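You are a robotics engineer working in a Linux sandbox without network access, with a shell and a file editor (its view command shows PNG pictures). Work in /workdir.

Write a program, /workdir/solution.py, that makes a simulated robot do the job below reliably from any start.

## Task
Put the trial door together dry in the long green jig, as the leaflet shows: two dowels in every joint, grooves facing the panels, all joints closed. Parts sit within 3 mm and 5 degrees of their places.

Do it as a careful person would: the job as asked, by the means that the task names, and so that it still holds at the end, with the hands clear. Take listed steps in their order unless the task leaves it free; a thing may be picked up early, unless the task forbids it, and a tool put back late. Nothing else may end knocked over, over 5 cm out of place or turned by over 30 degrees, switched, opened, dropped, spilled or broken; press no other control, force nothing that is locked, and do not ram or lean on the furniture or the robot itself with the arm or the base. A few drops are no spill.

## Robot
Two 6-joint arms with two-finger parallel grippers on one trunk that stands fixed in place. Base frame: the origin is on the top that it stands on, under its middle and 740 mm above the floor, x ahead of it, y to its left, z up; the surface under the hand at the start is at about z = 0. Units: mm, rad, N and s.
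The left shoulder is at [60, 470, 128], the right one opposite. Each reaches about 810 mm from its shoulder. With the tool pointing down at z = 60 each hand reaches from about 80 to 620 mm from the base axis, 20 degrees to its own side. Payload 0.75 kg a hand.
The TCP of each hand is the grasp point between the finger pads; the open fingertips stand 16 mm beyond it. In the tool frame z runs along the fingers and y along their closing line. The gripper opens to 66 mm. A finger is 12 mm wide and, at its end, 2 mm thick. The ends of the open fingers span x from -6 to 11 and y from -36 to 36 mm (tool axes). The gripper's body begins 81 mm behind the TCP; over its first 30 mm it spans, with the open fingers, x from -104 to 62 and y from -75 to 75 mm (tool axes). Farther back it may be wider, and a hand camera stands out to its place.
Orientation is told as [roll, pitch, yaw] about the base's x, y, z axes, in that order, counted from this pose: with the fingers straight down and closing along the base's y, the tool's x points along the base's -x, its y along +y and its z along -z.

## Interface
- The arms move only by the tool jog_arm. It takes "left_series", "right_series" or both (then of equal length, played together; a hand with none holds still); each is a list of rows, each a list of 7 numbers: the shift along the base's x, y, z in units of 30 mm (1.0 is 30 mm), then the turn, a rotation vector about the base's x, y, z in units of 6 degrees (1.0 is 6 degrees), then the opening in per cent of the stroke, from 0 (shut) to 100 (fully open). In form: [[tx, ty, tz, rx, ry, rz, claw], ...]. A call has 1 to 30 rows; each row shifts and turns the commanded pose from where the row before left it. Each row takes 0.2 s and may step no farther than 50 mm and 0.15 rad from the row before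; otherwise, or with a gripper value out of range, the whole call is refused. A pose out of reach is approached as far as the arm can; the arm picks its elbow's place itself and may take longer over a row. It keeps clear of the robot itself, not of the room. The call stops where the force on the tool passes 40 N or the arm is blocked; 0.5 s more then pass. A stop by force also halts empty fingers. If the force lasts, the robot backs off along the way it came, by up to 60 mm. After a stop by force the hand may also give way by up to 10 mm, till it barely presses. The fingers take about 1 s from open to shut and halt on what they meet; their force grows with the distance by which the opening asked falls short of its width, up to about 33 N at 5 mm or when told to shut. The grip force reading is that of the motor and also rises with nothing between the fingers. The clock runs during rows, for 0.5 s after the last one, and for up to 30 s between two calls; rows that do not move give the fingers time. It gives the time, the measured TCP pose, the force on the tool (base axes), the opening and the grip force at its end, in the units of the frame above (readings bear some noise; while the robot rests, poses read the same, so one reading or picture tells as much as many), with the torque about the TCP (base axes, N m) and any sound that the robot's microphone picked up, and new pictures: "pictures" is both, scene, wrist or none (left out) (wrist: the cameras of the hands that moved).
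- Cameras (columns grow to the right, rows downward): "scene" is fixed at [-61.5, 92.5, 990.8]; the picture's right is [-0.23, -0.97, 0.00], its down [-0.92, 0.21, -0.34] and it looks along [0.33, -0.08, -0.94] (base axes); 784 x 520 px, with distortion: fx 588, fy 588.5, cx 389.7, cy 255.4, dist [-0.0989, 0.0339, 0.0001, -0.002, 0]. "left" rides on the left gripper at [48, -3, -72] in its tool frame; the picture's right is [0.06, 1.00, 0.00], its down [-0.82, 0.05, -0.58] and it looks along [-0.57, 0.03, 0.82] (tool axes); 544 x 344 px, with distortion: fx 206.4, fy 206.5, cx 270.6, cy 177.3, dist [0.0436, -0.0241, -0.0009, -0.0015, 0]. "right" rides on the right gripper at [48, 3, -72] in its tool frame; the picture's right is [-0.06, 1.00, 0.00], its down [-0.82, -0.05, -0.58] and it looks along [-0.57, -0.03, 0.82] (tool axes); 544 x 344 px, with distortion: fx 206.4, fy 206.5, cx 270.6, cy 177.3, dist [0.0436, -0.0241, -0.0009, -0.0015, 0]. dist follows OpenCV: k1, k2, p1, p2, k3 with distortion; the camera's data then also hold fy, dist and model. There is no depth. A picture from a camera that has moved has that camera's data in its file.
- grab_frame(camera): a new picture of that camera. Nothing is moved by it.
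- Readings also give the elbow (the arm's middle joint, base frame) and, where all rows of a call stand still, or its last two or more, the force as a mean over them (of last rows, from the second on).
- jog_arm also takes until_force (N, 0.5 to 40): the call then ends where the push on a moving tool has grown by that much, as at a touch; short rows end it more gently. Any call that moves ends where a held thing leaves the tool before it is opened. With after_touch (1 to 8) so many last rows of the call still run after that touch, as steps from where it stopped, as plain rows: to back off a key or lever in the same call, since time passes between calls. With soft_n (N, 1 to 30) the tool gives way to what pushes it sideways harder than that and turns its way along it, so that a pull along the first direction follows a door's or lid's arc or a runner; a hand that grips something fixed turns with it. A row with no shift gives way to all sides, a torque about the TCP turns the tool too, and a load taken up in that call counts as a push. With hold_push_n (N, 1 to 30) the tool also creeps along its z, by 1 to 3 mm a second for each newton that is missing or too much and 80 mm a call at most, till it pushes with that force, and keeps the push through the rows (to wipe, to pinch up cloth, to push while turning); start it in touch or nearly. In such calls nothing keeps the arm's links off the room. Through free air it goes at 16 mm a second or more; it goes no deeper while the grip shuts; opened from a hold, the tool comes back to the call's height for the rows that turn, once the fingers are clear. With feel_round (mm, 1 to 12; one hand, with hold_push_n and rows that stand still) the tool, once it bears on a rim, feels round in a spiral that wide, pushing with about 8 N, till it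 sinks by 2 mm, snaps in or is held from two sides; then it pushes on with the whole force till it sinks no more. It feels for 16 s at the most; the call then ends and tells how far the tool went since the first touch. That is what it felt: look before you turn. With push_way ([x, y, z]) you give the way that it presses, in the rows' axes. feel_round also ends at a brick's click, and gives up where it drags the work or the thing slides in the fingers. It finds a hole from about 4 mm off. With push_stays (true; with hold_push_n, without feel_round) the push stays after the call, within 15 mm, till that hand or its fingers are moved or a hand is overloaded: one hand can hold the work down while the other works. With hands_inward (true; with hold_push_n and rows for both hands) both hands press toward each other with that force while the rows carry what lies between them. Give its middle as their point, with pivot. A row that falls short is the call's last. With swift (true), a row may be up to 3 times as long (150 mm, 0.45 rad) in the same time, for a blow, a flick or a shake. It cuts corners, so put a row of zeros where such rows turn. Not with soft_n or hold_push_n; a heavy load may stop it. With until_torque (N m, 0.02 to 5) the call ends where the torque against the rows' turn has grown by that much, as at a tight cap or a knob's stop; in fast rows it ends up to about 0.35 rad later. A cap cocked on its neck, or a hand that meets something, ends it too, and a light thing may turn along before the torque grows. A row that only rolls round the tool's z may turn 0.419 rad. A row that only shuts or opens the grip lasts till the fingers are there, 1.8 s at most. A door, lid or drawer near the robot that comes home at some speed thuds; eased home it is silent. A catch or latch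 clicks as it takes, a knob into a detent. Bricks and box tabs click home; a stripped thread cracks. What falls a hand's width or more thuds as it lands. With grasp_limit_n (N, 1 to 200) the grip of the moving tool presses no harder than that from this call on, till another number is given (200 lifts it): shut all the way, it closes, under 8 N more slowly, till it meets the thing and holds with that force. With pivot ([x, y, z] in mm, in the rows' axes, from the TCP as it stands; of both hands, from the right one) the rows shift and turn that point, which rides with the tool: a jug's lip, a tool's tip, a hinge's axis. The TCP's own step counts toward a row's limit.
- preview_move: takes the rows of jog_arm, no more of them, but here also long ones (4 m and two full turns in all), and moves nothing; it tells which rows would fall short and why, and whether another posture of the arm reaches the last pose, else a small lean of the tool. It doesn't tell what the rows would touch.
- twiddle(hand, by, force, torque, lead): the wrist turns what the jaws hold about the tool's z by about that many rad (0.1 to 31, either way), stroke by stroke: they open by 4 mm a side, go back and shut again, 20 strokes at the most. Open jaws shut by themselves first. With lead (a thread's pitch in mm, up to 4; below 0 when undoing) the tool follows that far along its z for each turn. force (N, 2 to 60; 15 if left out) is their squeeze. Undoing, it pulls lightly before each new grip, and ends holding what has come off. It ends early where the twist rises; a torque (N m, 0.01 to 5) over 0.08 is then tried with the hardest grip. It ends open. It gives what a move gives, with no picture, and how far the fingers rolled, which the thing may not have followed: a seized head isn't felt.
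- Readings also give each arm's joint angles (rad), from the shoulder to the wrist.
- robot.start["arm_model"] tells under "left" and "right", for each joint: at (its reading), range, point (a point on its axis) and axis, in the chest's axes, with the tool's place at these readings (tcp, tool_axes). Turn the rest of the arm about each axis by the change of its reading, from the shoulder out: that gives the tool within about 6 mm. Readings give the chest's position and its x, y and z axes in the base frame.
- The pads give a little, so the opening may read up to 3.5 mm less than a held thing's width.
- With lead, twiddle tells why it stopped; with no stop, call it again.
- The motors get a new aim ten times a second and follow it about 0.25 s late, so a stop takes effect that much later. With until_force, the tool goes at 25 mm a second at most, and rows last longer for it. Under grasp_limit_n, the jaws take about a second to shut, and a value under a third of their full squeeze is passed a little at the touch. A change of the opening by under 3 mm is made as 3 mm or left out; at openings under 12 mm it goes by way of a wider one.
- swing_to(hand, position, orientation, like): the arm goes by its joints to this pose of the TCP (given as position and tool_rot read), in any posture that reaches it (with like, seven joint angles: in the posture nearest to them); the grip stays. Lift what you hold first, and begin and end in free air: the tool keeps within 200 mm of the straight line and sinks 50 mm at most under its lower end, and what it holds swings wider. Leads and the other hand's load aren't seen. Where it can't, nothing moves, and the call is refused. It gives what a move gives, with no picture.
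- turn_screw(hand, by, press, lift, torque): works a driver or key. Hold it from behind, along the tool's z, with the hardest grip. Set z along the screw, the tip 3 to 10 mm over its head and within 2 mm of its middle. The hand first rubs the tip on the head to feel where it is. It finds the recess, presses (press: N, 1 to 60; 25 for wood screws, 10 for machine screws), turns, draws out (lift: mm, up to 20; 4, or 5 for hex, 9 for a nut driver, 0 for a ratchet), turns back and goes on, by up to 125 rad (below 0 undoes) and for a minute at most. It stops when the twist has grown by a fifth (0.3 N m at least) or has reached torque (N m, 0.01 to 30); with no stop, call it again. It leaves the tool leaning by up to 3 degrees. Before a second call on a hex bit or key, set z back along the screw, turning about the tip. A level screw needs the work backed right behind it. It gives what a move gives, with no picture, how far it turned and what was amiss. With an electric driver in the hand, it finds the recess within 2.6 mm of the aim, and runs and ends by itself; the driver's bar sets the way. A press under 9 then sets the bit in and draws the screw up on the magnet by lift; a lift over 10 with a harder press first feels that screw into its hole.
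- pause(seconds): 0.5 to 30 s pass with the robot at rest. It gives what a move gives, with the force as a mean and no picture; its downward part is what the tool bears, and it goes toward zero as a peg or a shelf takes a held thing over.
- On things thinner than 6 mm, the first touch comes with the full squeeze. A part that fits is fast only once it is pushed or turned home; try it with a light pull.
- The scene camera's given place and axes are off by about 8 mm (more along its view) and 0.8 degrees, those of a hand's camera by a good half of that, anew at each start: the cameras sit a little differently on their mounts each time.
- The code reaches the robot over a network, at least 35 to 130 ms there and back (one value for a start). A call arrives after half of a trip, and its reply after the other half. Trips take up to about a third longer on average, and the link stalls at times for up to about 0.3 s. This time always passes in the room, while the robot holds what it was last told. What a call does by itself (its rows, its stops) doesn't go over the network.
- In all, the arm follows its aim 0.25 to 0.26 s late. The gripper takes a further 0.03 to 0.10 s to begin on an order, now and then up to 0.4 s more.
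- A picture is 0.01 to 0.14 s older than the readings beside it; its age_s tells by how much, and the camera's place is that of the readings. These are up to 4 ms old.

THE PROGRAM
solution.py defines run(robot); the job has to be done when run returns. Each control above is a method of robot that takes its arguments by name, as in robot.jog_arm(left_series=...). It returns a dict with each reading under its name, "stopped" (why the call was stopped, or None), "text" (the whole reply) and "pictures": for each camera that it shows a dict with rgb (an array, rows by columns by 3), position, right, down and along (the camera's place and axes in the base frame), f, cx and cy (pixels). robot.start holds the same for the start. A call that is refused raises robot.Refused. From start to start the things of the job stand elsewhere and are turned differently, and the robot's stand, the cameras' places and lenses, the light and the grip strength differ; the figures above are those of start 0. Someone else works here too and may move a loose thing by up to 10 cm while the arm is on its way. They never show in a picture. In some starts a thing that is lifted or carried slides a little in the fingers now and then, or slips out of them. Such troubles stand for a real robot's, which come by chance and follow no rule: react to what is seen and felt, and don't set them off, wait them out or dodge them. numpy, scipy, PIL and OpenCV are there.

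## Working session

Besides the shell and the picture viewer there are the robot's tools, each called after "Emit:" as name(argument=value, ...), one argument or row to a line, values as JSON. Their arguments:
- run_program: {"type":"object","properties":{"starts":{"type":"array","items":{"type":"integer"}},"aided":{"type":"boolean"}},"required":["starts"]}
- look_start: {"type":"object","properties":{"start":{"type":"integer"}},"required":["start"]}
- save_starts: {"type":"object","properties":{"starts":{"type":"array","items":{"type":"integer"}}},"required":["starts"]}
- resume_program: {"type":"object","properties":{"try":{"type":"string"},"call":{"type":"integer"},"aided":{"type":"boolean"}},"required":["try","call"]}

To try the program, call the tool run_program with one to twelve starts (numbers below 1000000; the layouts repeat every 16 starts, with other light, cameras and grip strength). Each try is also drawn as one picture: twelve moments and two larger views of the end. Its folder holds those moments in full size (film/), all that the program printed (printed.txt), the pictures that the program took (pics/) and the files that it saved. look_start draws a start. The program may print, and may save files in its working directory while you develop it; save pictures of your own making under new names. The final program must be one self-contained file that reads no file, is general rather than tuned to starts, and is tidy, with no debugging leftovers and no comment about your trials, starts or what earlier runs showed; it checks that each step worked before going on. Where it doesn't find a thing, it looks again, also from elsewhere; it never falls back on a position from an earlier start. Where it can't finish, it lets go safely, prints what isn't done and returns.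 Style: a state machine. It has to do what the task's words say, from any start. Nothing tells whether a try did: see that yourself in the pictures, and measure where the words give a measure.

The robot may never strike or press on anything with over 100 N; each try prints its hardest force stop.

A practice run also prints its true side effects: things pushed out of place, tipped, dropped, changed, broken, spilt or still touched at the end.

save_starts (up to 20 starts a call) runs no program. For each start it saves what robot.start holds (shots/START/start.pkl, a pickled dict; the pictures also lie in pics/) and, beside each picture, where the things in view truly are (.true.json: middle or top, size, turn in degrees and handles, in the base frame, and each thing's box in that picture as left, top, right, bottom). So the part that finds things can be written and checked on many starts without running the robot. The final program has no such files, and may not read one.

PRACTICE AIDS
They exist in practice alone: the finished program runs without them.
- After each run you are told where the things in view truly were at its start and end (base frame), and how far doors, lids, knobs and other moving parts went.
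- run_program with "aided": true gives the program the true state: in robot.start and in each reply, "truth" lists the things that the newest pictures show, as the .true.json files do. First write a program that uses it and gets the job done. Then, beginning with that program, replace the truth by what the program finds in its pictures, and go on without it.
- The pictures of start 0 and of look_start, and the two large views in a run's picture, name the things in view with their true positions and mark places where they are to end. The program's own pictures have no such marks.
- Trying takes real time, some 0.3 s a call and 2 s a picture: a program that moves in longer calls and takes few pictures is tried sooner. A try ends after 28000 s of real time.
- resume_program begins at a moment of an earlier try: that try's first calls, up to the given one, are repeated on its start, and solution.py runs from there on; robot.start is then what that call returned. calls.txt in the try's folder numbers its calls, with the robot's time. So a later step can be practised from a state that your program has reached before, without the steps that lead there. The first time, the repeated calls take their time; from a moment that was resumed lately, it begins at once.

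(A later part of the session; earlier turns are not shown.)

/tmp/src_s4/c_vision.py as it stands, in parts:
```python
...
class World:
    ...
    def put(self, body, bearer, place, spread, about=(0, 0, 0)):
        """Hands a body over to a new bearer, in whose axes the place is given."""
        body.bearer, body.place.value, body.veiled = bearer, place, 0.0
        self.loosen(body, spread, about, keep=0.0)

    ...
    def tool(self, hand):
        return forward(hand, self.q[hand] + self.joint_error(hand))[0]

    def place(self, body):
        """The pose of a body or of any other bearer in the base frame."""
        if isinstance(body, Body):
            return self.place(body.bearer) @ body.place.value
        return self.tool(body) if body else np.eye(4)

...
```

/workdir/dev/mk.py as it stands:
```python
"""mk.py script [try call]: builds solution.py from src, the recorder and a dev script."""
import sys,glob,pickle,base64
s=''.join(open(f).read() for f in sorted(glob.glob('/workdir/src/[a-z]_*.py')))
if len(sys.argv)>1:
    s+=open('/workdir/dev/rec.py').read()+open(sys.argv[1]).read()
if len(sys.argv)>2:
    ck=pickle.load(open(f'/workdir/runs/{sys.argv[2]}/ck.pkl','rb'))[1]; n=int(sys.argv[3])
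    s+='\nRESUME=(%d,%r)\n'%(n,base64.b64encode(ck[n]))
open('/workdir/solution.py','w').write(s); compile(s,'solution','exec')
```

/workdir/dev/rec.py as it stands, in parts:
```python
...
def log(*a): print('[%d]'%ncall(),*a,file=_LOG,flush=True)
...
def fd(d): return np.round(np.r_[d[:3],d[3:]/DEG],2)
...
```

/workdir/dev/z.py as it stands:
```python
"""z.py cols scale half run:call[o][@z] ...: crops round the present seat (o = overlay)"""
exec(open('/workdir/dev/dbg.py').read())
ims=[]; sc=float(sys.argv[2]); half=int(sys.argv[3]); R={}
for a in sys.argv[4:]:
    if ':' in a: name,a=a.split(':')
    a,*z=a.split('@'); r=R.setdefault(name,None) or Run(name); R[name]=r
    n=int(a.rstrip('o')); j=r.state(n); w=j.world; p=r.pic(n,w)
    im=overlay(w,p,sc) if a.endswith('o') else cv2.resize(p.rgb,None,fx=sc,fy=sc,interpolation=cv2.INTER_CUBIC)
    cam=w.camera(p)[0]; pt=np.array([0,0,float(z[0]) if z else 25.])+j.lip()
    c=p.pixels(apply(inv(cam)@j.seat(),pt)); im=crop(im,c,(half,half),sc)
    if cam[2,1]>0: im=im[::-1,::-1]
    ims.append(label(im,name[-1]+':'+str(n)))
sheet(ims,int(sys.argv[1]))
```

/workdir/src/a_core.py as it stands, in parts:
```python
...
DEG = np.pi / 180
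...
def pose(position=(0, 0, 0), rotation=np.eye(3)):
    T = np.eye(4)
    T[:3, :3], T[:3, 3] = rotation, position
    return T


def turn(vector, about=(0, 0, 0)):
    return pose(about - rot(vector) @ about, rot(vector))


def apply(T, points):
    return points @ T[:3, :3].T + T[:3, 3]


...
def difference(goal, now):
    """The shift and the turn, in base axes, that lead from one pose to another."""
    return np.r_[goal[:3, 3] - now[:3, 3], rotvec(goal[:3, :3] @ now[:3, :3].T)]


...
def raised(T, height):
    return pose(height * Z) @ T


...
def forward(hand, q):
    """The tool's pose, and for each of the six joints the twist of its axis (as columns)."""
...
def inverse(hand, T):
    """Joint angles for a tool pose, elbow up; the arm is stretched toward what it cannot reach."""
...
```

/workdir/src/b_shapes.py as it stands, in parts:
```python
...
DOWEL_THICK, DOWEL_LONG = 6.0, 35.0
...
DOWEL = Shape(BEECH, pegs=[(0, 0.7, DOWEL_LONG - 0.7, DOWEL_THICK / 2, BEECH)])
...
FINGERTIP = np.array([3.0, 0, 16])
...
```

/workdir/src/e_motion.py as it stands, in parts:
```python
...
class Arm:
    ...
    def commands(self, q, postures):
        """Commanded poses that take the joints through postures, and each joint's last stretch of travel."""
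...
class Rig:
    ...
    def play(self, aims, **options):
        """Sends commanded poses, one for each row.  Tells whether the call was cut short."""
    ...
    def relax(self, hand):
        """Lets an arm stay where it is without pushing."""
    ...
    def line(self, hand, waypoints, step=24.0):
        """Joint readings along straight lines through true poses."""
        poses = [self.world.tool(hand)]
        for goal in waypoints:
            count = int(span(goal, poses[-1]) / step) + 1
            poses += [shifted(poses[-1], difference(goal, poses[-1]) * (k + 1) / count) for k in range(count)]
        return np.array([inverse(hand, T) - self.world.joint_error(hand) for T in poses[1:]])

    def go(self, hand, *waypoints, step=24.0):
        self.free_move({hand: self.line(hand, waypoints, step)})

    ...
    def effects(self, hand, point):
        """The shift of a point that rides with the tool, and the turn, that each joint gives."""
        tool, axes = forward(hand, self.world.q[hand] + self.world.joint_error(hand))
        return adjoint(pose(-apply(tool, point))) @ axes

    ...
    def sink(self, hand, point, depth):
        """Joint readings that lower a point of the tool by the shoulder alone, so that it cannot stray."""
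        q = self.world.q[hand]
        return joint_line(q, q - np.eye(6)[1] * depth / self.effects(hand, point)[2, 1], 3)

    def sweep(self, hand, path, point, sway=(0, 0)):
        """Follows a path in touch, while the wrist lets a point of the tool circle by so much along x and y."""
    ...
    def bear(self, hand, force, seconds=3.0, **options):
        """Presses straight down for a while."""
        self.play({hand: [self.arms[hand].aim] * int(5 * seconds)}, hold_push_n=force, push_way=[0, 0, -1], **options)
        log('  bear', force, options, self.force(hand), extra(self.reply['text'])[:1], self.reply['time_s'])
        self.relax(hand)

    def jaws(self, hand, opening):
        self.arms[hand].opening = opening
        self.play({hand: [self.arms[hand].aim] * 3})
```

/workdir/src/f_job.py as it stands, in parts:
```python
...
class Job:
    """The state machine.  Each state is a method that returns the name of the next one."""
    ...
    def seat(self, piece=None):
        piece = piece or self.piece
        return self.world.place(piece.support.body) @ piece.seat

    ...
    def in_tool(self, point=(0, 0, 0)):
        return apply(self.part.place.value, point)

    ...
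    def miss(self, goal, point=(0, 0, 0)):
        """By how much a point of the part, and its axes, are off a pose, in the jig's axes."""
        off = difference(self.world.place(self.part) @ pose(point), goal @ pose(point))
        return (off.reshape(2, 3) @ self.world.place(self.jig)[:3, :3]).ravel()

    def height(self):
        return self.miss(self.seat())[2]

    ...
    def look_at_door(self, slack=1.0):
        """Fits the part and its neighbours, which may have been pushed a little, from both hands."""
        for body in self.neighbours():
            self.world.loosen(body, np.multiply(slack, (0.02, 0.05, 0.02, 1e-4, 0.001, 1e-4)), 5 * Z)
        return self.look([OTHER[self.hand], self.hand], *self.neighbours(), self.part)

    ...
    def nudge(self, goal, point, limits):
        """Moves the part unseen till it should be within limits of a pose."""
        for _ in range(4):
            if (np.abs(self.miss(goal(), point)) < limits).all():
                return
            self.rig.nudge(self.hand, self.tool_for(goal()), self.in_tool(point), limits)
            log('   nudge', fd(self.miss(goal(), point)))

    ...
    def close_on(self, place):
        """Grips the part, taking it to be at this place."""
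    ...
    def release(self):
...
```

```bash
cd /workdir; for s in 2 6; do dev/lr 026_start$s 31 200 170 | grep -v 'lead\| look' | head -90; echo; done
```

```text
[32] bores [0.4 0.99] ends [[0.32, 1.0], [0.54, 1.0], [0.4, 0.52]]
[32] jig [316.4 -6. -0.6] [-0.04 0.04 -0.95] [array([ 0.54, -0.03, -0.15, 0.91, -0.93, 1.32]), array([-0.31, 0.21, -0.07, -2.71, 3.74, 2.7 ])]
[32] [ 24. 351. 42.3] [-99.8 0.2 -0.3] [ 0.01 -0.27 0.04]
[ 12. 346. 42.] [148.7 26.2 3.6] [-0.21 -3.18 6.73]
[ 12. 346. 42.] [ 46.7 -249.1 5.8] [-0.24 0.3 89.95]
[ 12. 42. 180.05] [ 96.5 334.9 6.8] [-0.06 -0.35 -0.18]
[ 12. 42. 180.05] [-55.2 335.4 6.6] [ -0.09 0.16 -179.98]
[ 12. 42. 180.05] [ 19.6 333.7 4.8] [ -0.02 -0.07 179.51]
[ 5. 118. 188.] [ 30. -316.6 4.9] [-0.02 1.09 89.92]
[ 5. 118. 188.] [ 31.1 -317.3 4.4] [-0.23 1.22 89.96]
[32] ## choose None t=58
[32] grip left 13 0 9 3.0 66
[32] ## reach bottom rail t=58
[35] ## grasp bottom rail t=66
[36] grasp off [-0.01 -0.06 0.72]
[37] width 11.3 33.0
[40] held 55 [ 0.09 0.23 -0.92 0.02 0.01 0. ]
[40] ## carry bottom rail t=74
[42] watch right 180 57 72 12
[46] held [ 0.32 0.56 -0.5 0.12 -0.34 0.01]
[46] ## poise bottom rail t=90
[47] nudge [-0.79 0.39 0. 0.19 -0.02 -0.18]
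[49] align [-0.97 0.35 0. 0.19 0.14 -0.16]
[50] nudge [ 0.29 -1.33 0. -0.21 -0.23 -0.4 ]
[51] nudge [-0.29 -1.28 0. -0.19 -0.06 -0.16]
[52] nudge [ 1.06 -1.56 0. -0.27 -0.36 0.17]
[53] nudge [ 0.85 -0.97 0. -0.14 -0.28 0.1 ]
[55] align [ 0.78 -0.9 0. -0.12 -0.27 0.12]
[55] ## lower bottom rail t=99
[56] lower 0 [-0.25 1.47 15.87 0.78 0.14 0.07] [-4.6 7.8 -0.1]
[56] ## push bottom rail t=101
[57] bear 6 {} [-0.43 1.11 6.06] [] 105.9
[58] pushed [ 0.4 -0.06 0.01 0.62 0.13 0.2 ]
[58] ## release bottom rail t=107
[60] ## check bottom rail t=110
[62] RESULT bottom rail [ 0.02 -0.46 0.1 -0.03 0. 0.03] 0.77
[62] ## choose bottom rail t=110
[62] grip left 11 0 0 9.0 93
[62] ## reach dowel under the left stile t=110
[64] ## grasp dowel under the left stile t=115
[65] grasp off [-0.98 0.62 -0.21]
[66] width 4.6 33.2
[69] held 55 [ 0.12 -1.98 0.94 -1.21 -0.09 0. ]
[69] ## carry dowel under the left stile t=122
[71] watch right 180 45 72 12
[74] held [ 0.12 -1.98 0.94 -1.21 -0.09 0. ]
[74] ## poise dowel under the left stile t=129
[75] nudge [-0.75 -0.21 0. -0.09 0.6 -0.03]
[76] nudge [ 0.37 0.21 0. -0.01 0.36 -0.32]
[78] align [ 0.86 -1.64 0. -0.86 0.22 -0.32]
[79] nudge [ 0.08 -1.07 0. -0.67 0.38 -0.18]
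[80] nudge [ 0.13 -0.55 0. -0.57 0.38 0.19]
[81] nudge [-0.65 -0.09 0. -0.46 0.58 0.1 ]
[82] nudge [ 0.79 0.71 0.2 -0.3 0.21 0.2 ]
[84] align [ 0.83 0.93 0.36 -0.29 0.24 0.21]
[85] nudge [-0. -0.27 0.62 -0.61 0.44 -0.08]
[87] align [-0.2 -0.48 0.52 -0.63 0.49 -0.13]
[87] ## lower dowel under the left stile t=140
[88] lower 0 [-0.87 -0.26 11.53 -0.29 0.82 -0.08] [-2. 2.8 4.8]
[88] ## push dowel under the left stile t=142
[89] bear 13 {} [-0.82 0.65 15.19] [] 147.1
[90] pushed [ 0.9 -2.1 9.13 -0.81 0.52 -0. ]
[91] bear 13 {'feel_round': 2} [-2.38 -0.99 10.77] ['the left tool went since the first touch: [0.3, 0.2, -6.0]'] 165.5
[92] felt [ 1.73 -2.98 3.13 -2.3 0.14 0.87]
[92] ## release dowel under the left stile t=166
[94] ## check dowel under the left stile t=170
[96] RESULT dowel under the left stile [-0.3 0.04 1.78 -0.01 -0.44 0. ] 0.36
[96] TROUBLE check the part is not seen in its place
[96] ## recover dowel under the left stile t=170
[96] ## regrip dowel under the left stile t=170
[97] grasp off [ 1.24 0.04 -0.34]
[98] width 0.0 25.9
[98] TROUBLE regrip the fingers did not close on the part
[98] ## recover dowel under the left stile t=174
[100] ## revisit dowel under the left stile t=177
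[101] ## check dowel under the left stile t=178
[103] RESULT dowel under the left stile [-0.18 0.01 2.29 0. -0.29 0. ] 0.33
[103] TROUBLE check the part is not seen in its place
[103] ## recover dowel under the left stile t=178
[103] ## regrip dowel under the left stile t=178
[104] grasp off [ 0.15 0.52 -0.21]
[105] width 0.0 26.1
[105] TROUBLE regrip the fingers did not close on the part
[105] ## recover dowel under the left stile t=182
[107] ## revisit dowel under the left stile t=186
[108] ## check dowel under the left stile t=187
[110] RESULT dowel under the left stile [-0.38 -0. 2.63 0.01 -0.64 0. ] 0.35
[110] TROUBLE check the part is not seen in its place
[110] ## recover dowel under the left stile t=187
[110] ## regrip dowel under the left stile t=187

[31] bores [0.99 0.35] ends [[0.53, 0.99], [0.32, 1.0], [0.48, 0.36]]
[31] jig [317.6 47.7 -0.3] [-0.18 0.1 -0.21] [array([-0.65, 0.05, -0.02, 1.99, 0.64, -3.54]), array([-0.63, -0.16, 0.18, 0.82, 1.55, 0.24])]
[31] [ 24. 351. 42.3] [-99.9 0.1 -0.2] [ 0.05 -0.09 0.05]
[ 12. 346. 42.] [ 46.6 -248.2 5.7] [-0.23 0.01 89.98]
[ 12. 346. 42.] [-187.8 148.9 2.8] [ 0.45 -1.26 161.91]
[ 12. 42. 180.05] [-55.8 335. 6.8] [ -0.08 0.11 -179.86]
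[ 12. 42. 180.05] [ 96. 335.1 7. ] [ 0.14 -0.38 -0.22]
[ 12. 42. 180.05] [ 19.8 334.8 6.9] [ -0.09 0.2 179.75]
[ 5. 118. 188.] [ 29.5 -315.9 5.1] [-0.13 1.07 89.94]
[ 5. 118. 188.] [ 29.4 -315.7 4.1] [-0.08 1. 90. ]
[31] ## choose None t=54
[31] grip left 13 0 0 4.4 72
[31] ## reach bottom rail t=54
[34] ## grasp bottom rail t=64
[35] grasp off [-0.01 0.89 -1.06]
[36] grasp off [-0.7 0.27 0.43]
[37] width 11.2 26.7
[40] held 55 [ 0.14 0. -0.97 -0.67 -0.2 0.01]
[40] ## carry bottom rail t=73
[43] watch right 210 45 72 12
[47] held [ 0.52 0.23 -0.65 -0.57 -0.61 0.03]
[47] ## poise bottom rail t=94
[48] nudge [-0.83 -1.06 1.65 -0.26 0.13 0.03]
[49] nudge [-0.7 0.51 -1.12 0.13 0.18 0.04]
[51] align [-0.78 1.03 -1.51 0.21 0.37 0.02]
[51] ## lower bottom rail t=97
[52] lower 0 [ 0.07 1.56 18.46 0.55 0.35 0.03] [-2.5 3. 0.8]
[52] ## push bottom rail t=99
[53] bear 6 {} [0.33 0.25 6.4 ] [] 103.6
[54] pushed [0.07 0. 0.37 0.41 0.3 0.12]
[54] ## release bottom rail t=104
[56] ## check bottom rail t=107
[58] RESULT bottom rail [-0.19 0.23 0.11 -0.04 -0.21 -0.03] 0.75
[58] ## choose bottom rail t=107
[58] grip left 11 0 0 9.0 103
[58] ## reach dowel under the left stile t=107
[60] ## grasp dowel under the left stile t=112
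[61] grasp off [-1.85 -0.6 0.26]
[62] grasp off [-1.15 0.76 -0.11]
[63] grasp off [-0.88 0.64 -0.07]
[64] width 4.6 27.4
[67] held 55 [ 0.01 -1.87 0.11 -1.07 0.01 0. ]
[67] ## carry dowel under the left stile t=122
[69] watch right 180 45 82 12
[72] held [-0.02 -1.78 0.25 -1.11 0.08 0. ]
[72] ## poise dowel under the left stile t=128
[73] nudge [ 0.2 -1.34 0.93 -0.43 -0.23 0.09]
[74] nudge [ 0.46 0.2 -0.17 0.09 -0.15 -0.03]
[75] nudge [ 0.65 -0.3 -0.59 0.02 -0.18 0.23]
[76] nudge [ 0.23 -0.83 -0.8 -0.12 -0.08 -0.06]
[78] align [ 0.63 -0.2 -0.64 -0.01 -0.04 -0.11]
[79] nudge [ 0.38 -0.77 -0.56 -0.14 -0. -0.31]
[80] nudge [-1.79 1.54 -0.74 0.44 0.55 0.18]
[81] nudge [-0.79 0.18 -0.53 0.14 0.29 -0.22]
[82] nudge [ 0.61 -0.47 -0.57 -0.06 -0.09 0.09]
[84] align [ 0.47 -0.45 -0.64 -0.03 -0.03 0.09]
[84] ## lower dowel under the left stile t=140
[85] lower 0 [ 0.33 -0.16 12.31 0.18 0.19 0.11] [-1.1 0.4 8.7]
[86] lower 1.3 [ 0.68 -0.7 11.82 0.16 0.25 -0.01] [-3.61 3.69 11.18]
[86] ## push dowel under the left stile t=148
[87] bear 13 {} [-3.75 2.16 14.41] [] 152.9
[88] pushed [ 1.06 -2.58 5.82 -0.03 0.25 0.07]
[89] STOP stopped in row 15 (left hand): it sank and bears again, or is held from two sides; the commanded pose is now the measured one
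[89] bear 13 {'feel_round': 2} [-0.66 -1.39 11.08] ['the left tool went since the first touch: [-0.6, -0.9, -5.6]'] 165.9
[90] felt [ 1.64 -4.87 0.33 -1.55 -0.95 0.24]
[90] ## release dowel under the left stile t=167
[92] ## check dowel under the left stile t=170
[94] RESULT dowel under the left stile [ 0.02 -0.42 12.7 0.22 0.17 -0. ] 0.79
[94] TROUBLE check the part is not home
[94] ## recover dowel under the left stile t=170
[94] ## regrip dowel under the left stile t=170
[95] grasp off [-0.86 -1.23 0.68]
[96] grasp off [-0.41 0.1 0.96]
[97] width 4.6 27.5
[97] ## push dowel under the left stile t=174
[98] bear 13 {} [-2.75 2.48 14.21] [] 179.0
[99] pushed [ 1.85 -3.65 5.9 -0.44 -0.79 0.19]
[100] STOP stopped in row 15 (left hand): it sank and bears again, or is held from two sides; the commanded pose is now the measured one
[100] bear 13 {'feel_round': 2} [-1.63 -0.79 11.11] ['the left tool went since the first touch: [-0.6, -1.0, -5.1]'] 190.8
[101] felt [ 1.52 -5.85 0.74 -1.86 -1.68 0.41]
[101] ## release dowel under the left stile t=192
[103] ## check dowel under the left stile t=195
[105] RESULT dowel under the left stile [ 0.41 -0.73 12.47 0.28 0.63 -0. ] 0.89
[105] TROUBLE check the part is not home
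[105] ## recover dowel under the left stile t=195
[105] ## regrip dowel under the left stile t=195
[106] grasp off [-0.01 -0.74 -0.94]
[107] width 4.6 26.8
[107] ## push dowel under the left stile t=198
[108] bear 13 {} [-1.35 0.52 14.63] [] 202.9
```

```bash
cd /workdir && python3 dev/z.py 4 4 50 026_start2:86 87 95 96 026_start6:83 84 93 94; dev/lr 026_start6 108 200 170 | grep 'RESULT\|felt\|pushed'
```

```text
[109] pushed [ 1.2 -2.16 7.3 -0.42 -0.24 0.25]
[111] felt [ 1.45 -4.16 2.68 -1.85 -1. 0.44]
[115] RESULT dowel under the left stile [ 0.19 -0.61 12.35 0.26 0.42 -0. ] 0.87
[119] pushed [ 1.23 -2.53 6.09 -0.11 -0.52 0.23]
[121] felt [ 1.27 -3.84 -1.77 -1.55 -1.29 -0.22]
[125] RESULT dowel under the left stile [ 0.07 -0.38 12.06 0.19 0.22 -0. ] 0.68
[132] pushed [ 0.88 -2.72 6.72 -0.51 -0.16 0.06]
[134] felt [ 1.3 -4.99 -0.04 -1.92 -0.86 0.58]
[138] RESULT dowel under the left stile [ 0.08 -0.65 11.64 0.27 0.2 -0. ] 0.77
[142] pushed [ 1.46 -1.73 7.53 -0.14 -0.55 0.03]
[144] felt [ 0.95 -3.79 1.12 -1.22 -1.47 0.31]
[148] RESULT dowel under the left stile [ 0.07 -0.07 4.06 0.03 0.05 0. ] 0.6
```

View /workdir/pics/a.png

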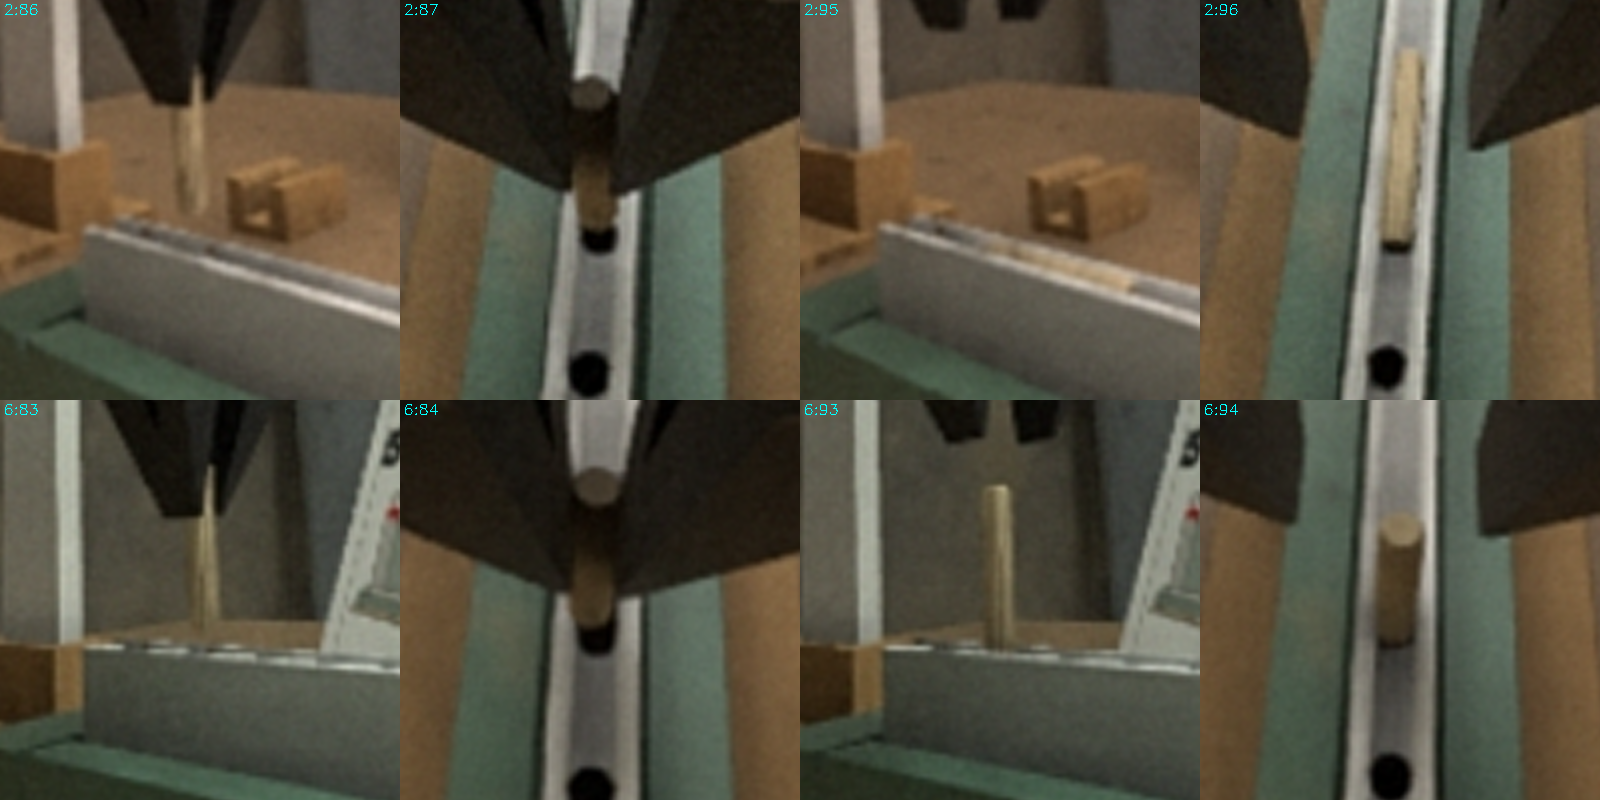

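```bash
cd /workdir && grep -h 'released dowel under' runs/01[6-9]*/log.txt | sed 's/  */ /g; s/released dowel under the//' | cut -c1-80 | column -c 200; python3 dev/z.py 3 10 25 026_start2:95@15 96@15 87@15 026_start6:93@15 94@15 148@15
```

```text
bash: column: command not found
```

View /workdir/pics/a.png

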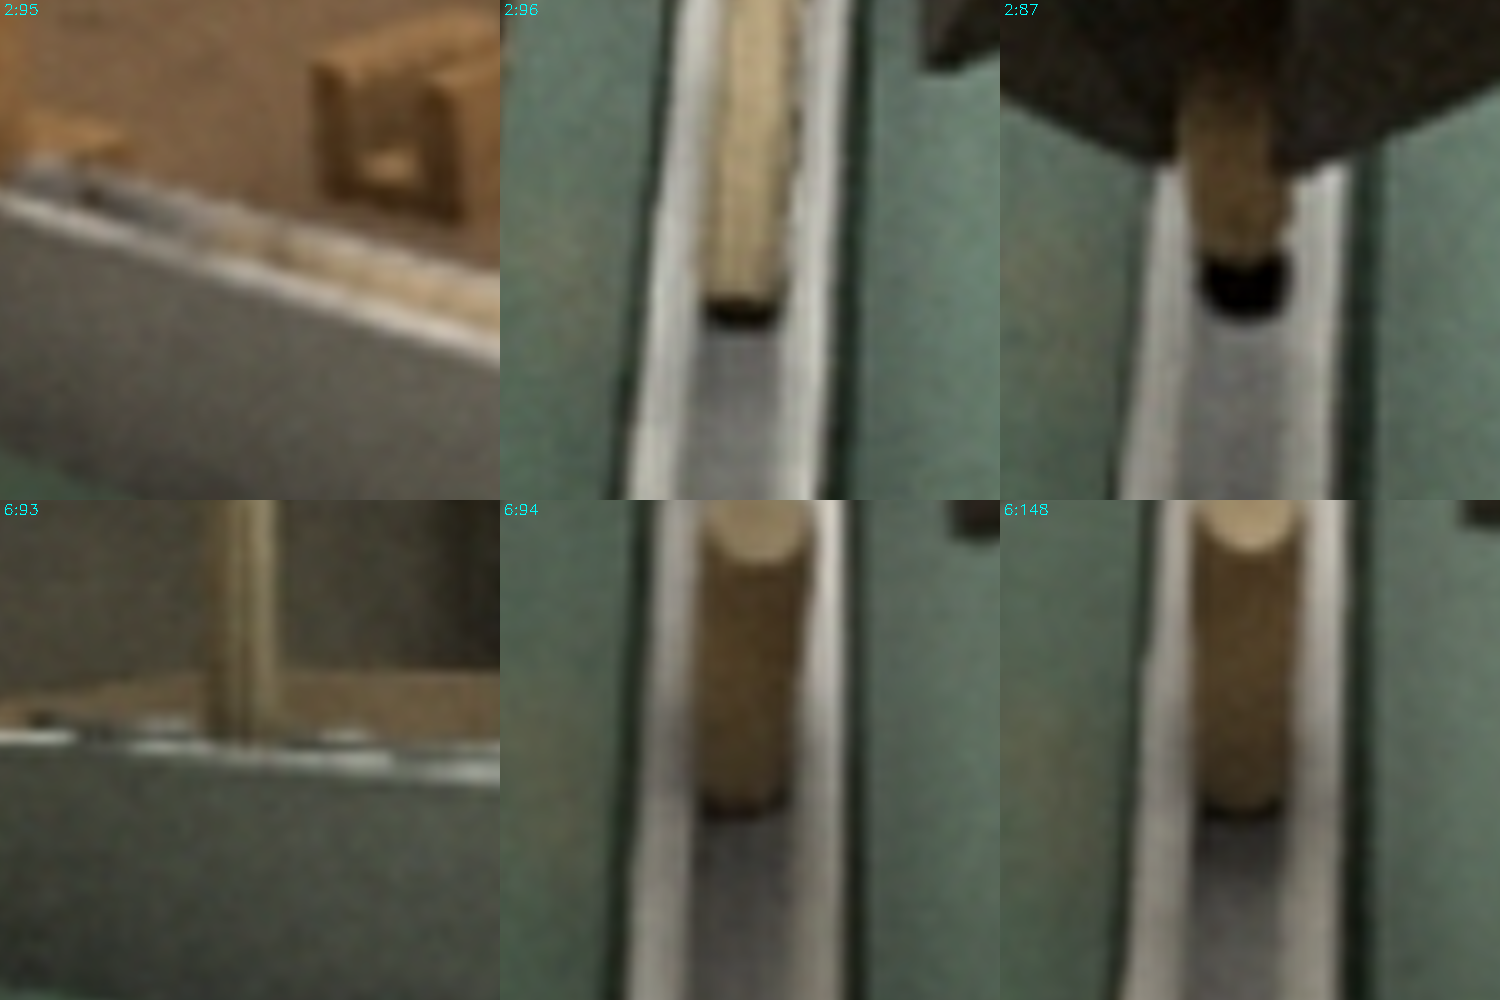

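```bash
cd /workdir
cat dev/dow.py; python3 dev/dow.py 019 'dowel under' | cut -c1-260
```

```text
import re,sys,glob
for f in sorted(glob.glob('/workdir/runs/%s*/log.txt'%sys.argv[1])):
    print(f.split('/')[-2]); line=''; on=False
    for l in open(f):
        if 'CHECKPOINT lower' in l:
            on=sys.argv[2] in l; line=l.split(']')[0][1:]+' '
        if not on: continue
        v=[list(map(float,x.split())) for x in re.findall(r'\[([-\d. ]+)\]',l.split(']',1)[1])] if ']' in l else []
        m=re.search(r'  (lower|press) (\d+)\.0',l)
        if m: line+='%s%.0f(%.0f) '%('' if m[1]=='lower' else '',v[0][2],v[1][2])
        if 'released' in l: line+='| '
        if 'RESULT' in l: print('  ',line,'=> %.1f'%v[0][2]); on=False
019_start0
019_start1
   104 16(-1) 13(1) 13(8) 11(10) 7(9) | 14(7) 12(9) 12(11) 8(14) 8(13) 1(17) 1(18)  => 0.9
   153 16(-0) 12(4) 12(7) 11(10) 7(12) | 14(6) 12(8) 10(8) 3(16) 2(13) 1(24)  => 0.9
   216 18(1) 14(-1) 12(5) 11(8) 8(14) | 13(0) 12(12) 11(2) -16(1)  => 0.0
   259 15(-2) 12(3) 12(6) 11(9) 7(11) | 9(18) 9(16) 9(20) 8(24) 7(27)  => 7.3
   321 18(2) 15(2) 12(1) 12(7) 11(10) 7(11) | 12(2) 10(7) 10(3) 3(9) 2(6) 1(16) 1(18)  => 0.6
   369 17(1) 13(1) 12(3) 10(14) 6(12) | 11(-2) 0(-1) -3(4) -3(1) -3(0) -3(3) -3(3)  => -0.9
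019_start2
   101 17(0) 13(2) 13(5) 12(9) 12(13) | 13(1) 13(12) 13(11) 8(15) 8(13) 2(19) 2(20)  => 0.7
   147 16(1) 13(3) 13(4) 13(10) 13(14) | 14(0) 12(8) 12(7) 12(18) 10(27)  => 9.3
   192 14(-3) 12(6) 12(9) 10(11) | 12(0) 9(12) 9(3) 2(15) 2(12) 2(16) 2(24)  => 3.0
   242 14(-2) 13(2) 13(10) 9(16) | 12(-1) 10(10) 8(2) -7(9)  => 0.0
   283 17(2) 13(0) 12(7) 11(10) 6(8) | 8(0) 7(11) 2(10) 1(15) 1(26) 1(28) 1(32)  => -0.5
   338 15(2) 12(4) 12(9) 12(13) 10(13) | 12(3) 7(4) 6(2) 2(10) 2(13) 1(22) 1(30)  => -0.6
019_start3
   111 14(0) 12(6) 12(12) 12(15) | 14(3) 13(11) 13(9) 11(18) 11(16)  => 10.9
   155 14(-1) 12(5) 11(11) 9(15) | 11(3) 7(8) 4(15) 2(12) 1(19) 1(14) 1(23)  => 0.9
019_start4
019_start5
   114 16(2) 13(5) 13(5) 12(12) 9(13) | 11(2) 10(14) 10(10) 1(14) 1(18) 1(28)  => 1.0
   159 17(-0) 13(-2) 12(6) 10(9) 8(10) 7(4) 3(11) | 4(13) 1(13) 1(15) 1(20) 1(26) 1(29)  => 0.8
   215 15(1) 12(5) 12(11) 12(9) 10(13) | 12(-1)  => 13.2
   281 15(-0) 12(5) 12(4) 11(9) 11(5) | 13(1) 9(13) 8(8) 1(13) 1(13) 1(19) 1(20)  => 2.3
   327 17(-0) 15(1) 15(3) 12(5) 11(13) 7(10) | 2(8) 2(8) 1(13) 1(16) 2(20) 1(24)  => -0.5
   372 17(1) 13(1) 12(5) 11(8) 8(12) | 10(-2) 6(8) 5(1) 2(14) 1(12) 2(19) 2(23)  => 1.1
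019_start6
   90 17(-0) 14(-2) 13(5) 12(9) 7(10) | 6(3) 3(-1) 2(11) 2(14) 2(18) 2(21) 2(24)  => 0.8
   146 16(-1) 12(0) 12(8) 11(12) 11(3) | 14(4) 14(9) 13(10) 9(15) 9(13) 1(14) 1(21)  => 0.6
   211 16(2) 14(2) 11(6) 10(11) 8(13) | 12(3) 11(11) 11(10) 6(17) 6(15) 1(23) 1(18)  => -0.5
   259 16(1) 13(0) 13(4) 12(8) 9(12) | 14(0) 2(3) 2(8) 1(15) 1(20) 1(21)  => -0.2
   310 18(2) 13(-0) 12(2) 11(8) 8(10) | 11(13) 11(16) 11(17) 11(11) 2(18) 2(20)  => 1.4
   356 15(3) 12(6) 12(6) 11(10) 8(12) | 11(13) 8(12) 4(9) 1(15) 1(17) 1(23) 2(25) 1(25)  => 1.1
019_start7
```

```bash
cd /workdir && cat > dev/x4.py <<'EOF'
GIVE = DEG / np.array([3e3, 4e3, 8e3, 1.2e3, 1.5e3, 1e3])
def shove(rig,h,point,force,n=6,sway=0,ramp=3):
    q=rig.world.q[h]; arm=rig.arms[h]; E=rig.effects(h,point); strain=GIVE*-E[2]*force
    k=np.arange(1,n+1)[:,None]
    c=np.c_[np.sin(1.1*k),np.sin(0.75*k)]*np.minimum(np.minimum(k,k[::-1]-1)/6,1)*sway
    path=q+np.pad(c@inv(E[[0,1,5],3:]).T[:2],((0,0),(3,0)))+np.eye(6)[1]*0.05*DEG
    aims,_=arm.commands(q,path)
    aims=[forward(h,inverse(h,a)+strain*min((i+1)/ramp,1))[0] for i,a in enumerate(aims)]
    if rig.play({h:aims}): rig.relax(h)
class J(Job):
    def st(s,point=None):
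        m=s.miss(s.seat())[:3] if point is None else apply(inv(s.seat())@s.world.tool(s.hand),point)-DOWEL_LONG*Z
        s.txt+=' (%.1f %.1f %.1f|%.0f)'%(*m,s.rig.force(s.hand)[2]); return m[2]
    def measure(s):
        s.rig.relax(s.hand)
        if s.part.bearer==s.hand: s.release()
        else: s.rig.arms[s.hand].opening=20; s.rig.go(s.hand,raised(s.world.tool(s.hand),22),step=8)
        s.world.put(s.part,s.piece.support.body,raised(s.piece.seat,7),(.5,1,5,.02,.02,1e-4),10*Z)
        sh=s.look_at_door(3); m=s.miss(s.seat(),(15-s.height())*Z); s.txt+=' =>[%.1f %.1f %.1f r %.1f %.1f s%.1f]'%(*fd(m)[:5],sh); return m[2] if sh>.45 else -9
    def lower(s):
        rig,h,w=s.rig,s.hand,s.world
        m='TSWRTF'[(len(s.done)+int(abs(rig.robot.start['right_position'][1])*10))%6]; s.txt=m
        rig.sweep(h,rig.sink(h,s.in_tool(),s.height()-15+3),s.in_tool()); s.st()
        shove(rig,h,s.in_tool(),8); s.st()
        if m=='R':
            for _ in range(2):
                T,c=w.tool(h),apply(s.seat(),13*Z); q=w.q[h]; strain=GIVE*-rig.effects(h,s.in_tool())[2]*9
                path=rig.line(h,[turn(np.array([np.cos(a),np.sin(a),0])*3*DEG*np.sin(a/6),c)@T for a in np.linspace(0,6*np.pi,28)],step=50)
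                rig.play({h:[forward(h,inverse(h,a)+strain)[0] for a in rig.arms[h].commands(q,path)[0]]}); s.st()
        z=s.measure()
        if m=='S' and z>2:
            s.piece.grip=raised(s.piece.grip,5); s.close_on(w.place(s.part))
            for _ in range(2): shove(rig,h,s.in_tool(),9,29,1.2); s.st()
            z=s.measure()
        if z>2:
            if m in 'SR': m='T'; s.txt+=' T'
            finger=pose(rotation=w.tool(h)[:3,:3])@pose(-FINGERTIP); top=apply(w.place(s.part),DOWEL_LONG*Z); home=apply(s.seat(),DOWEL_LONG*Z)
            rig.jaws(h,0)
            for force in (10,14,18,22,22,22) if m=='T' else (12,16,20):
                goal=pose(home+(top-home)*z/(top-home)[2]+2.5*Z)@finger
                rig.go(h,goal,step=6)
                for _ in range(5):
                    if (np.abs(difference(goal@pose(FINGERTIP),w.tool(h)@pose(FINGERTIP))[:3])<(.6,1,1.5)).all(): break
                    rig.nudge(h,goal,FINGERTIP,(.6,1,1.5,.03,.03,.05))
                rig.sweep(h,rig.sink(h,FINGERTIP,apply(w.tool(h),FINGERTIP)[2]-home[2]-z),FINGERTIP)
                if m=='F': rig.bear(h,force+3,feel_round=1)
                else: shove(rig,h,FINGERTIP,force,*((25,1.0) if m=='W' else ()))
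                z=s.st(FINGERTIP); rig.relax(h)
                if z<2.2: break
            s.measure()
        log('EXP',s.txt); s.done.append(s.todo.pop(0))
        return 'choose' if len(s.done)<7 else None
    def poise(s):
        Job.poise(s); return 'lower' if s.piece.shape is DOWEL else 'lower0'
    lower0=Job.lower
@recorded
def run(robot):
    J(robot).run()
EOF
python3 dev/mk.py dev/x4.py
```

```text
(no output)
```

Emit:
run_program(
  starts=[0,1,2,3,4,5,6,8,9,10,11,14],
)

```text
start 0: the program ran to its end; ended at 792 s after 412 calls; force stops 0; side effects: none; picture: runs/027_start0/film.png
truly, at the start (base frame, mm): 
truly, at the end (base frame, mm): 
Not done: dowel under the right stile, dowel under the right stile, right stile, right panel, muntin, left panel, left stile, dowel in the left stile, dowel in the left stile, dowel in the muntin, dowel in the muntin, dowel in the right stile, dowel in the right stile, right stile, muntin, left stile, top rail - the part cannot be found

start 1: the program ran to its end; ended at 635 s after 391 calls; force stops 0; side effects: none; picture: runs/027_start1/film.png
truly, at the start (base frame, mm): 
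truly, at the end (base frame, mm):

start 2: the program ran to its end; ended at 834 s after 402 calls; force stops 0; side effects: none; picture: runs/027_start2/film.png
truly, at the start (base frame, mm): 
truly, at the end (base frame, mm): 
Not done: dowel under the right stile, dowel under the right stile, right stile, right panel, muntin, left panel, left stile, dowel in the left stile, dowel in the left stile, dowel in the muntin, dowel in the muntin, dowel in the right stile, dowel in the right stile, right stile, muntin, left stile, top rail - the part cannot be found

start 3: the program ran to its end; ended at 848 s after 454 calls; force stops 0; side effects: none; picture: runs/027_start3/film.png
truly, at the start (base frame, mm): 
truly, at the end (base frame, mm): 
Not done: dowel under the right stile, right stile, right panel, muntin, left panel, left stile, dowel in the left stile, dowel in the left stile, dowel in the muntin, dowel in the muntin, dowel in the right stile, dowel in the right stile, right stile, muntin, left stile, top rail - the part cannot be found

start 4: the program ran to its end; ended at 375 s after 241 calls; force stops 0; side effects: none; picture: runs/027_start4/film.png
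truly, at the start (base frame, mm): 
truly, at the end (base frame, mm): 
  r=getattr(s._r,n)(**k); _REC.append((n,k,r))
           ~~~~~~~~~~~~^^
Refused: row 22 steps farther than a row can; nothing moved

start 5: the program ran to its end; ended at 864 s after 476 calls; force stops 0; side effects: none; picture: runs/027_start5/film.png
truly, at the start (base frame, mm): 
truly, at the end (base frame, mm): 
Not done: dowel under the right stile, right stile, right panel, muntin, left panel, left stile, dowel in the left stile, dowel in the left stile, dowel in the muntin, dowel in the muntin, dowel in the right stile, dowel in the right stile, right stile, muntin, left stile, top rail - the part cannot be found

start 6: the program ran to its end; ended at 378 s after 225 calls; force stops 0; side effects: none; picture: runs/027_start6/film.png
truly, at the start (base frame, mm): 
truly, at the end (base frame, mm): 
  r=getattr(s._r,n)(**k); _REC.append((n,k,r))
           ~~~~~~~~~~~~^^
Refused: row 20 steps farther than a row can; nothing moved

start 8: the program ran to its end; ended at 712 s after 383 calls; force stops 0; side effects: none; picture: runs/027_start8/film.png
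truly, at the start (base frame, mm): 
truly, at the end (base frame, mm): 
Not done: dowel under the right stile, dowel under the right stile, right stile, right panel, muntin, left panel, left stile, dowel in the left stile, dowel in the left stile, dowel in the muntin, dowel in the muntin, dowel in the right stile, dowel in the right stile, right stile, muntin, left stile, top rail - the part cannot be found

start 9: the program ran to its end; ended at 824 s after 440 calls; force stops 2, the hardest at 57 N; side effects: door panel is still touched; picture: runs/027_start9/film.png
truly, at the start (base frame, mm): 
truly, at the end (base frame, mm): 
Not done: dowel under the right stile, dowel under the right stile, right stile, right panel, muntin, left panel, left stile, dowel in the left stile, dowel in the left stile, dowel in the muntin, dowel in the muntin, dowel in the right stile, dowel in the right stile, right stile, muntin, left stile, top rail - a move was cut short

start 10: the program ran to its end; ended at 650 s after 349 calls; force stops 0; side effects: none; picture: runs/027_start10/film.png
truly, at the start (base frame, mm): 
truly, at the end (base frame, mm): 
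Not done: dowel under the right stile, dowel under the right stile, right stile, right panel, muntin, left panel, left stile, dowel in the left stile, dowel in the left stile, dowel in the muntin, dowel in the muntin, dowel in the right stile, dowel in the right stile, right stile, muntin, left stile, top rail - there is no way to grip the part

start 11: the program ran to its end; ended at 802 s after 419 calls; force stops 0; side effects: none; picture: runs/027_start11/film.png
truly, at the start (base frame, mm): 
truly, at the end (base frame, mm): 
Not done: dowel under the right stile, dowel under the right stile, right stile, right panel, muntin, left panel, left stile, dowel in the left stile, dowel in the left stile, dowel in the muntin, dowel in the muntin, dowel in the right stile, dowel in the right stile, right stile, muntin, left stile, top rail - there is no way to grip the part

start 14: the program ran to its end; ended at 788 s after 426 calls; force stops 0; side effects: none; picture: runs/027_start14/film.png
truly, at the start (base frame, mm): 
truly, at the end (base frame, mm): 
Not done: dowel under the right stile, dowel under the right stile, right stile, right panel, muntin, left panel, left stile, dowel in the left stile, dowel in the left stile, dowel in the muntin, dowel in the muntin, dowel in the right stile, dowel in the right stile, right stile, muntin, left stile, top rail - the part cannot be found
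```

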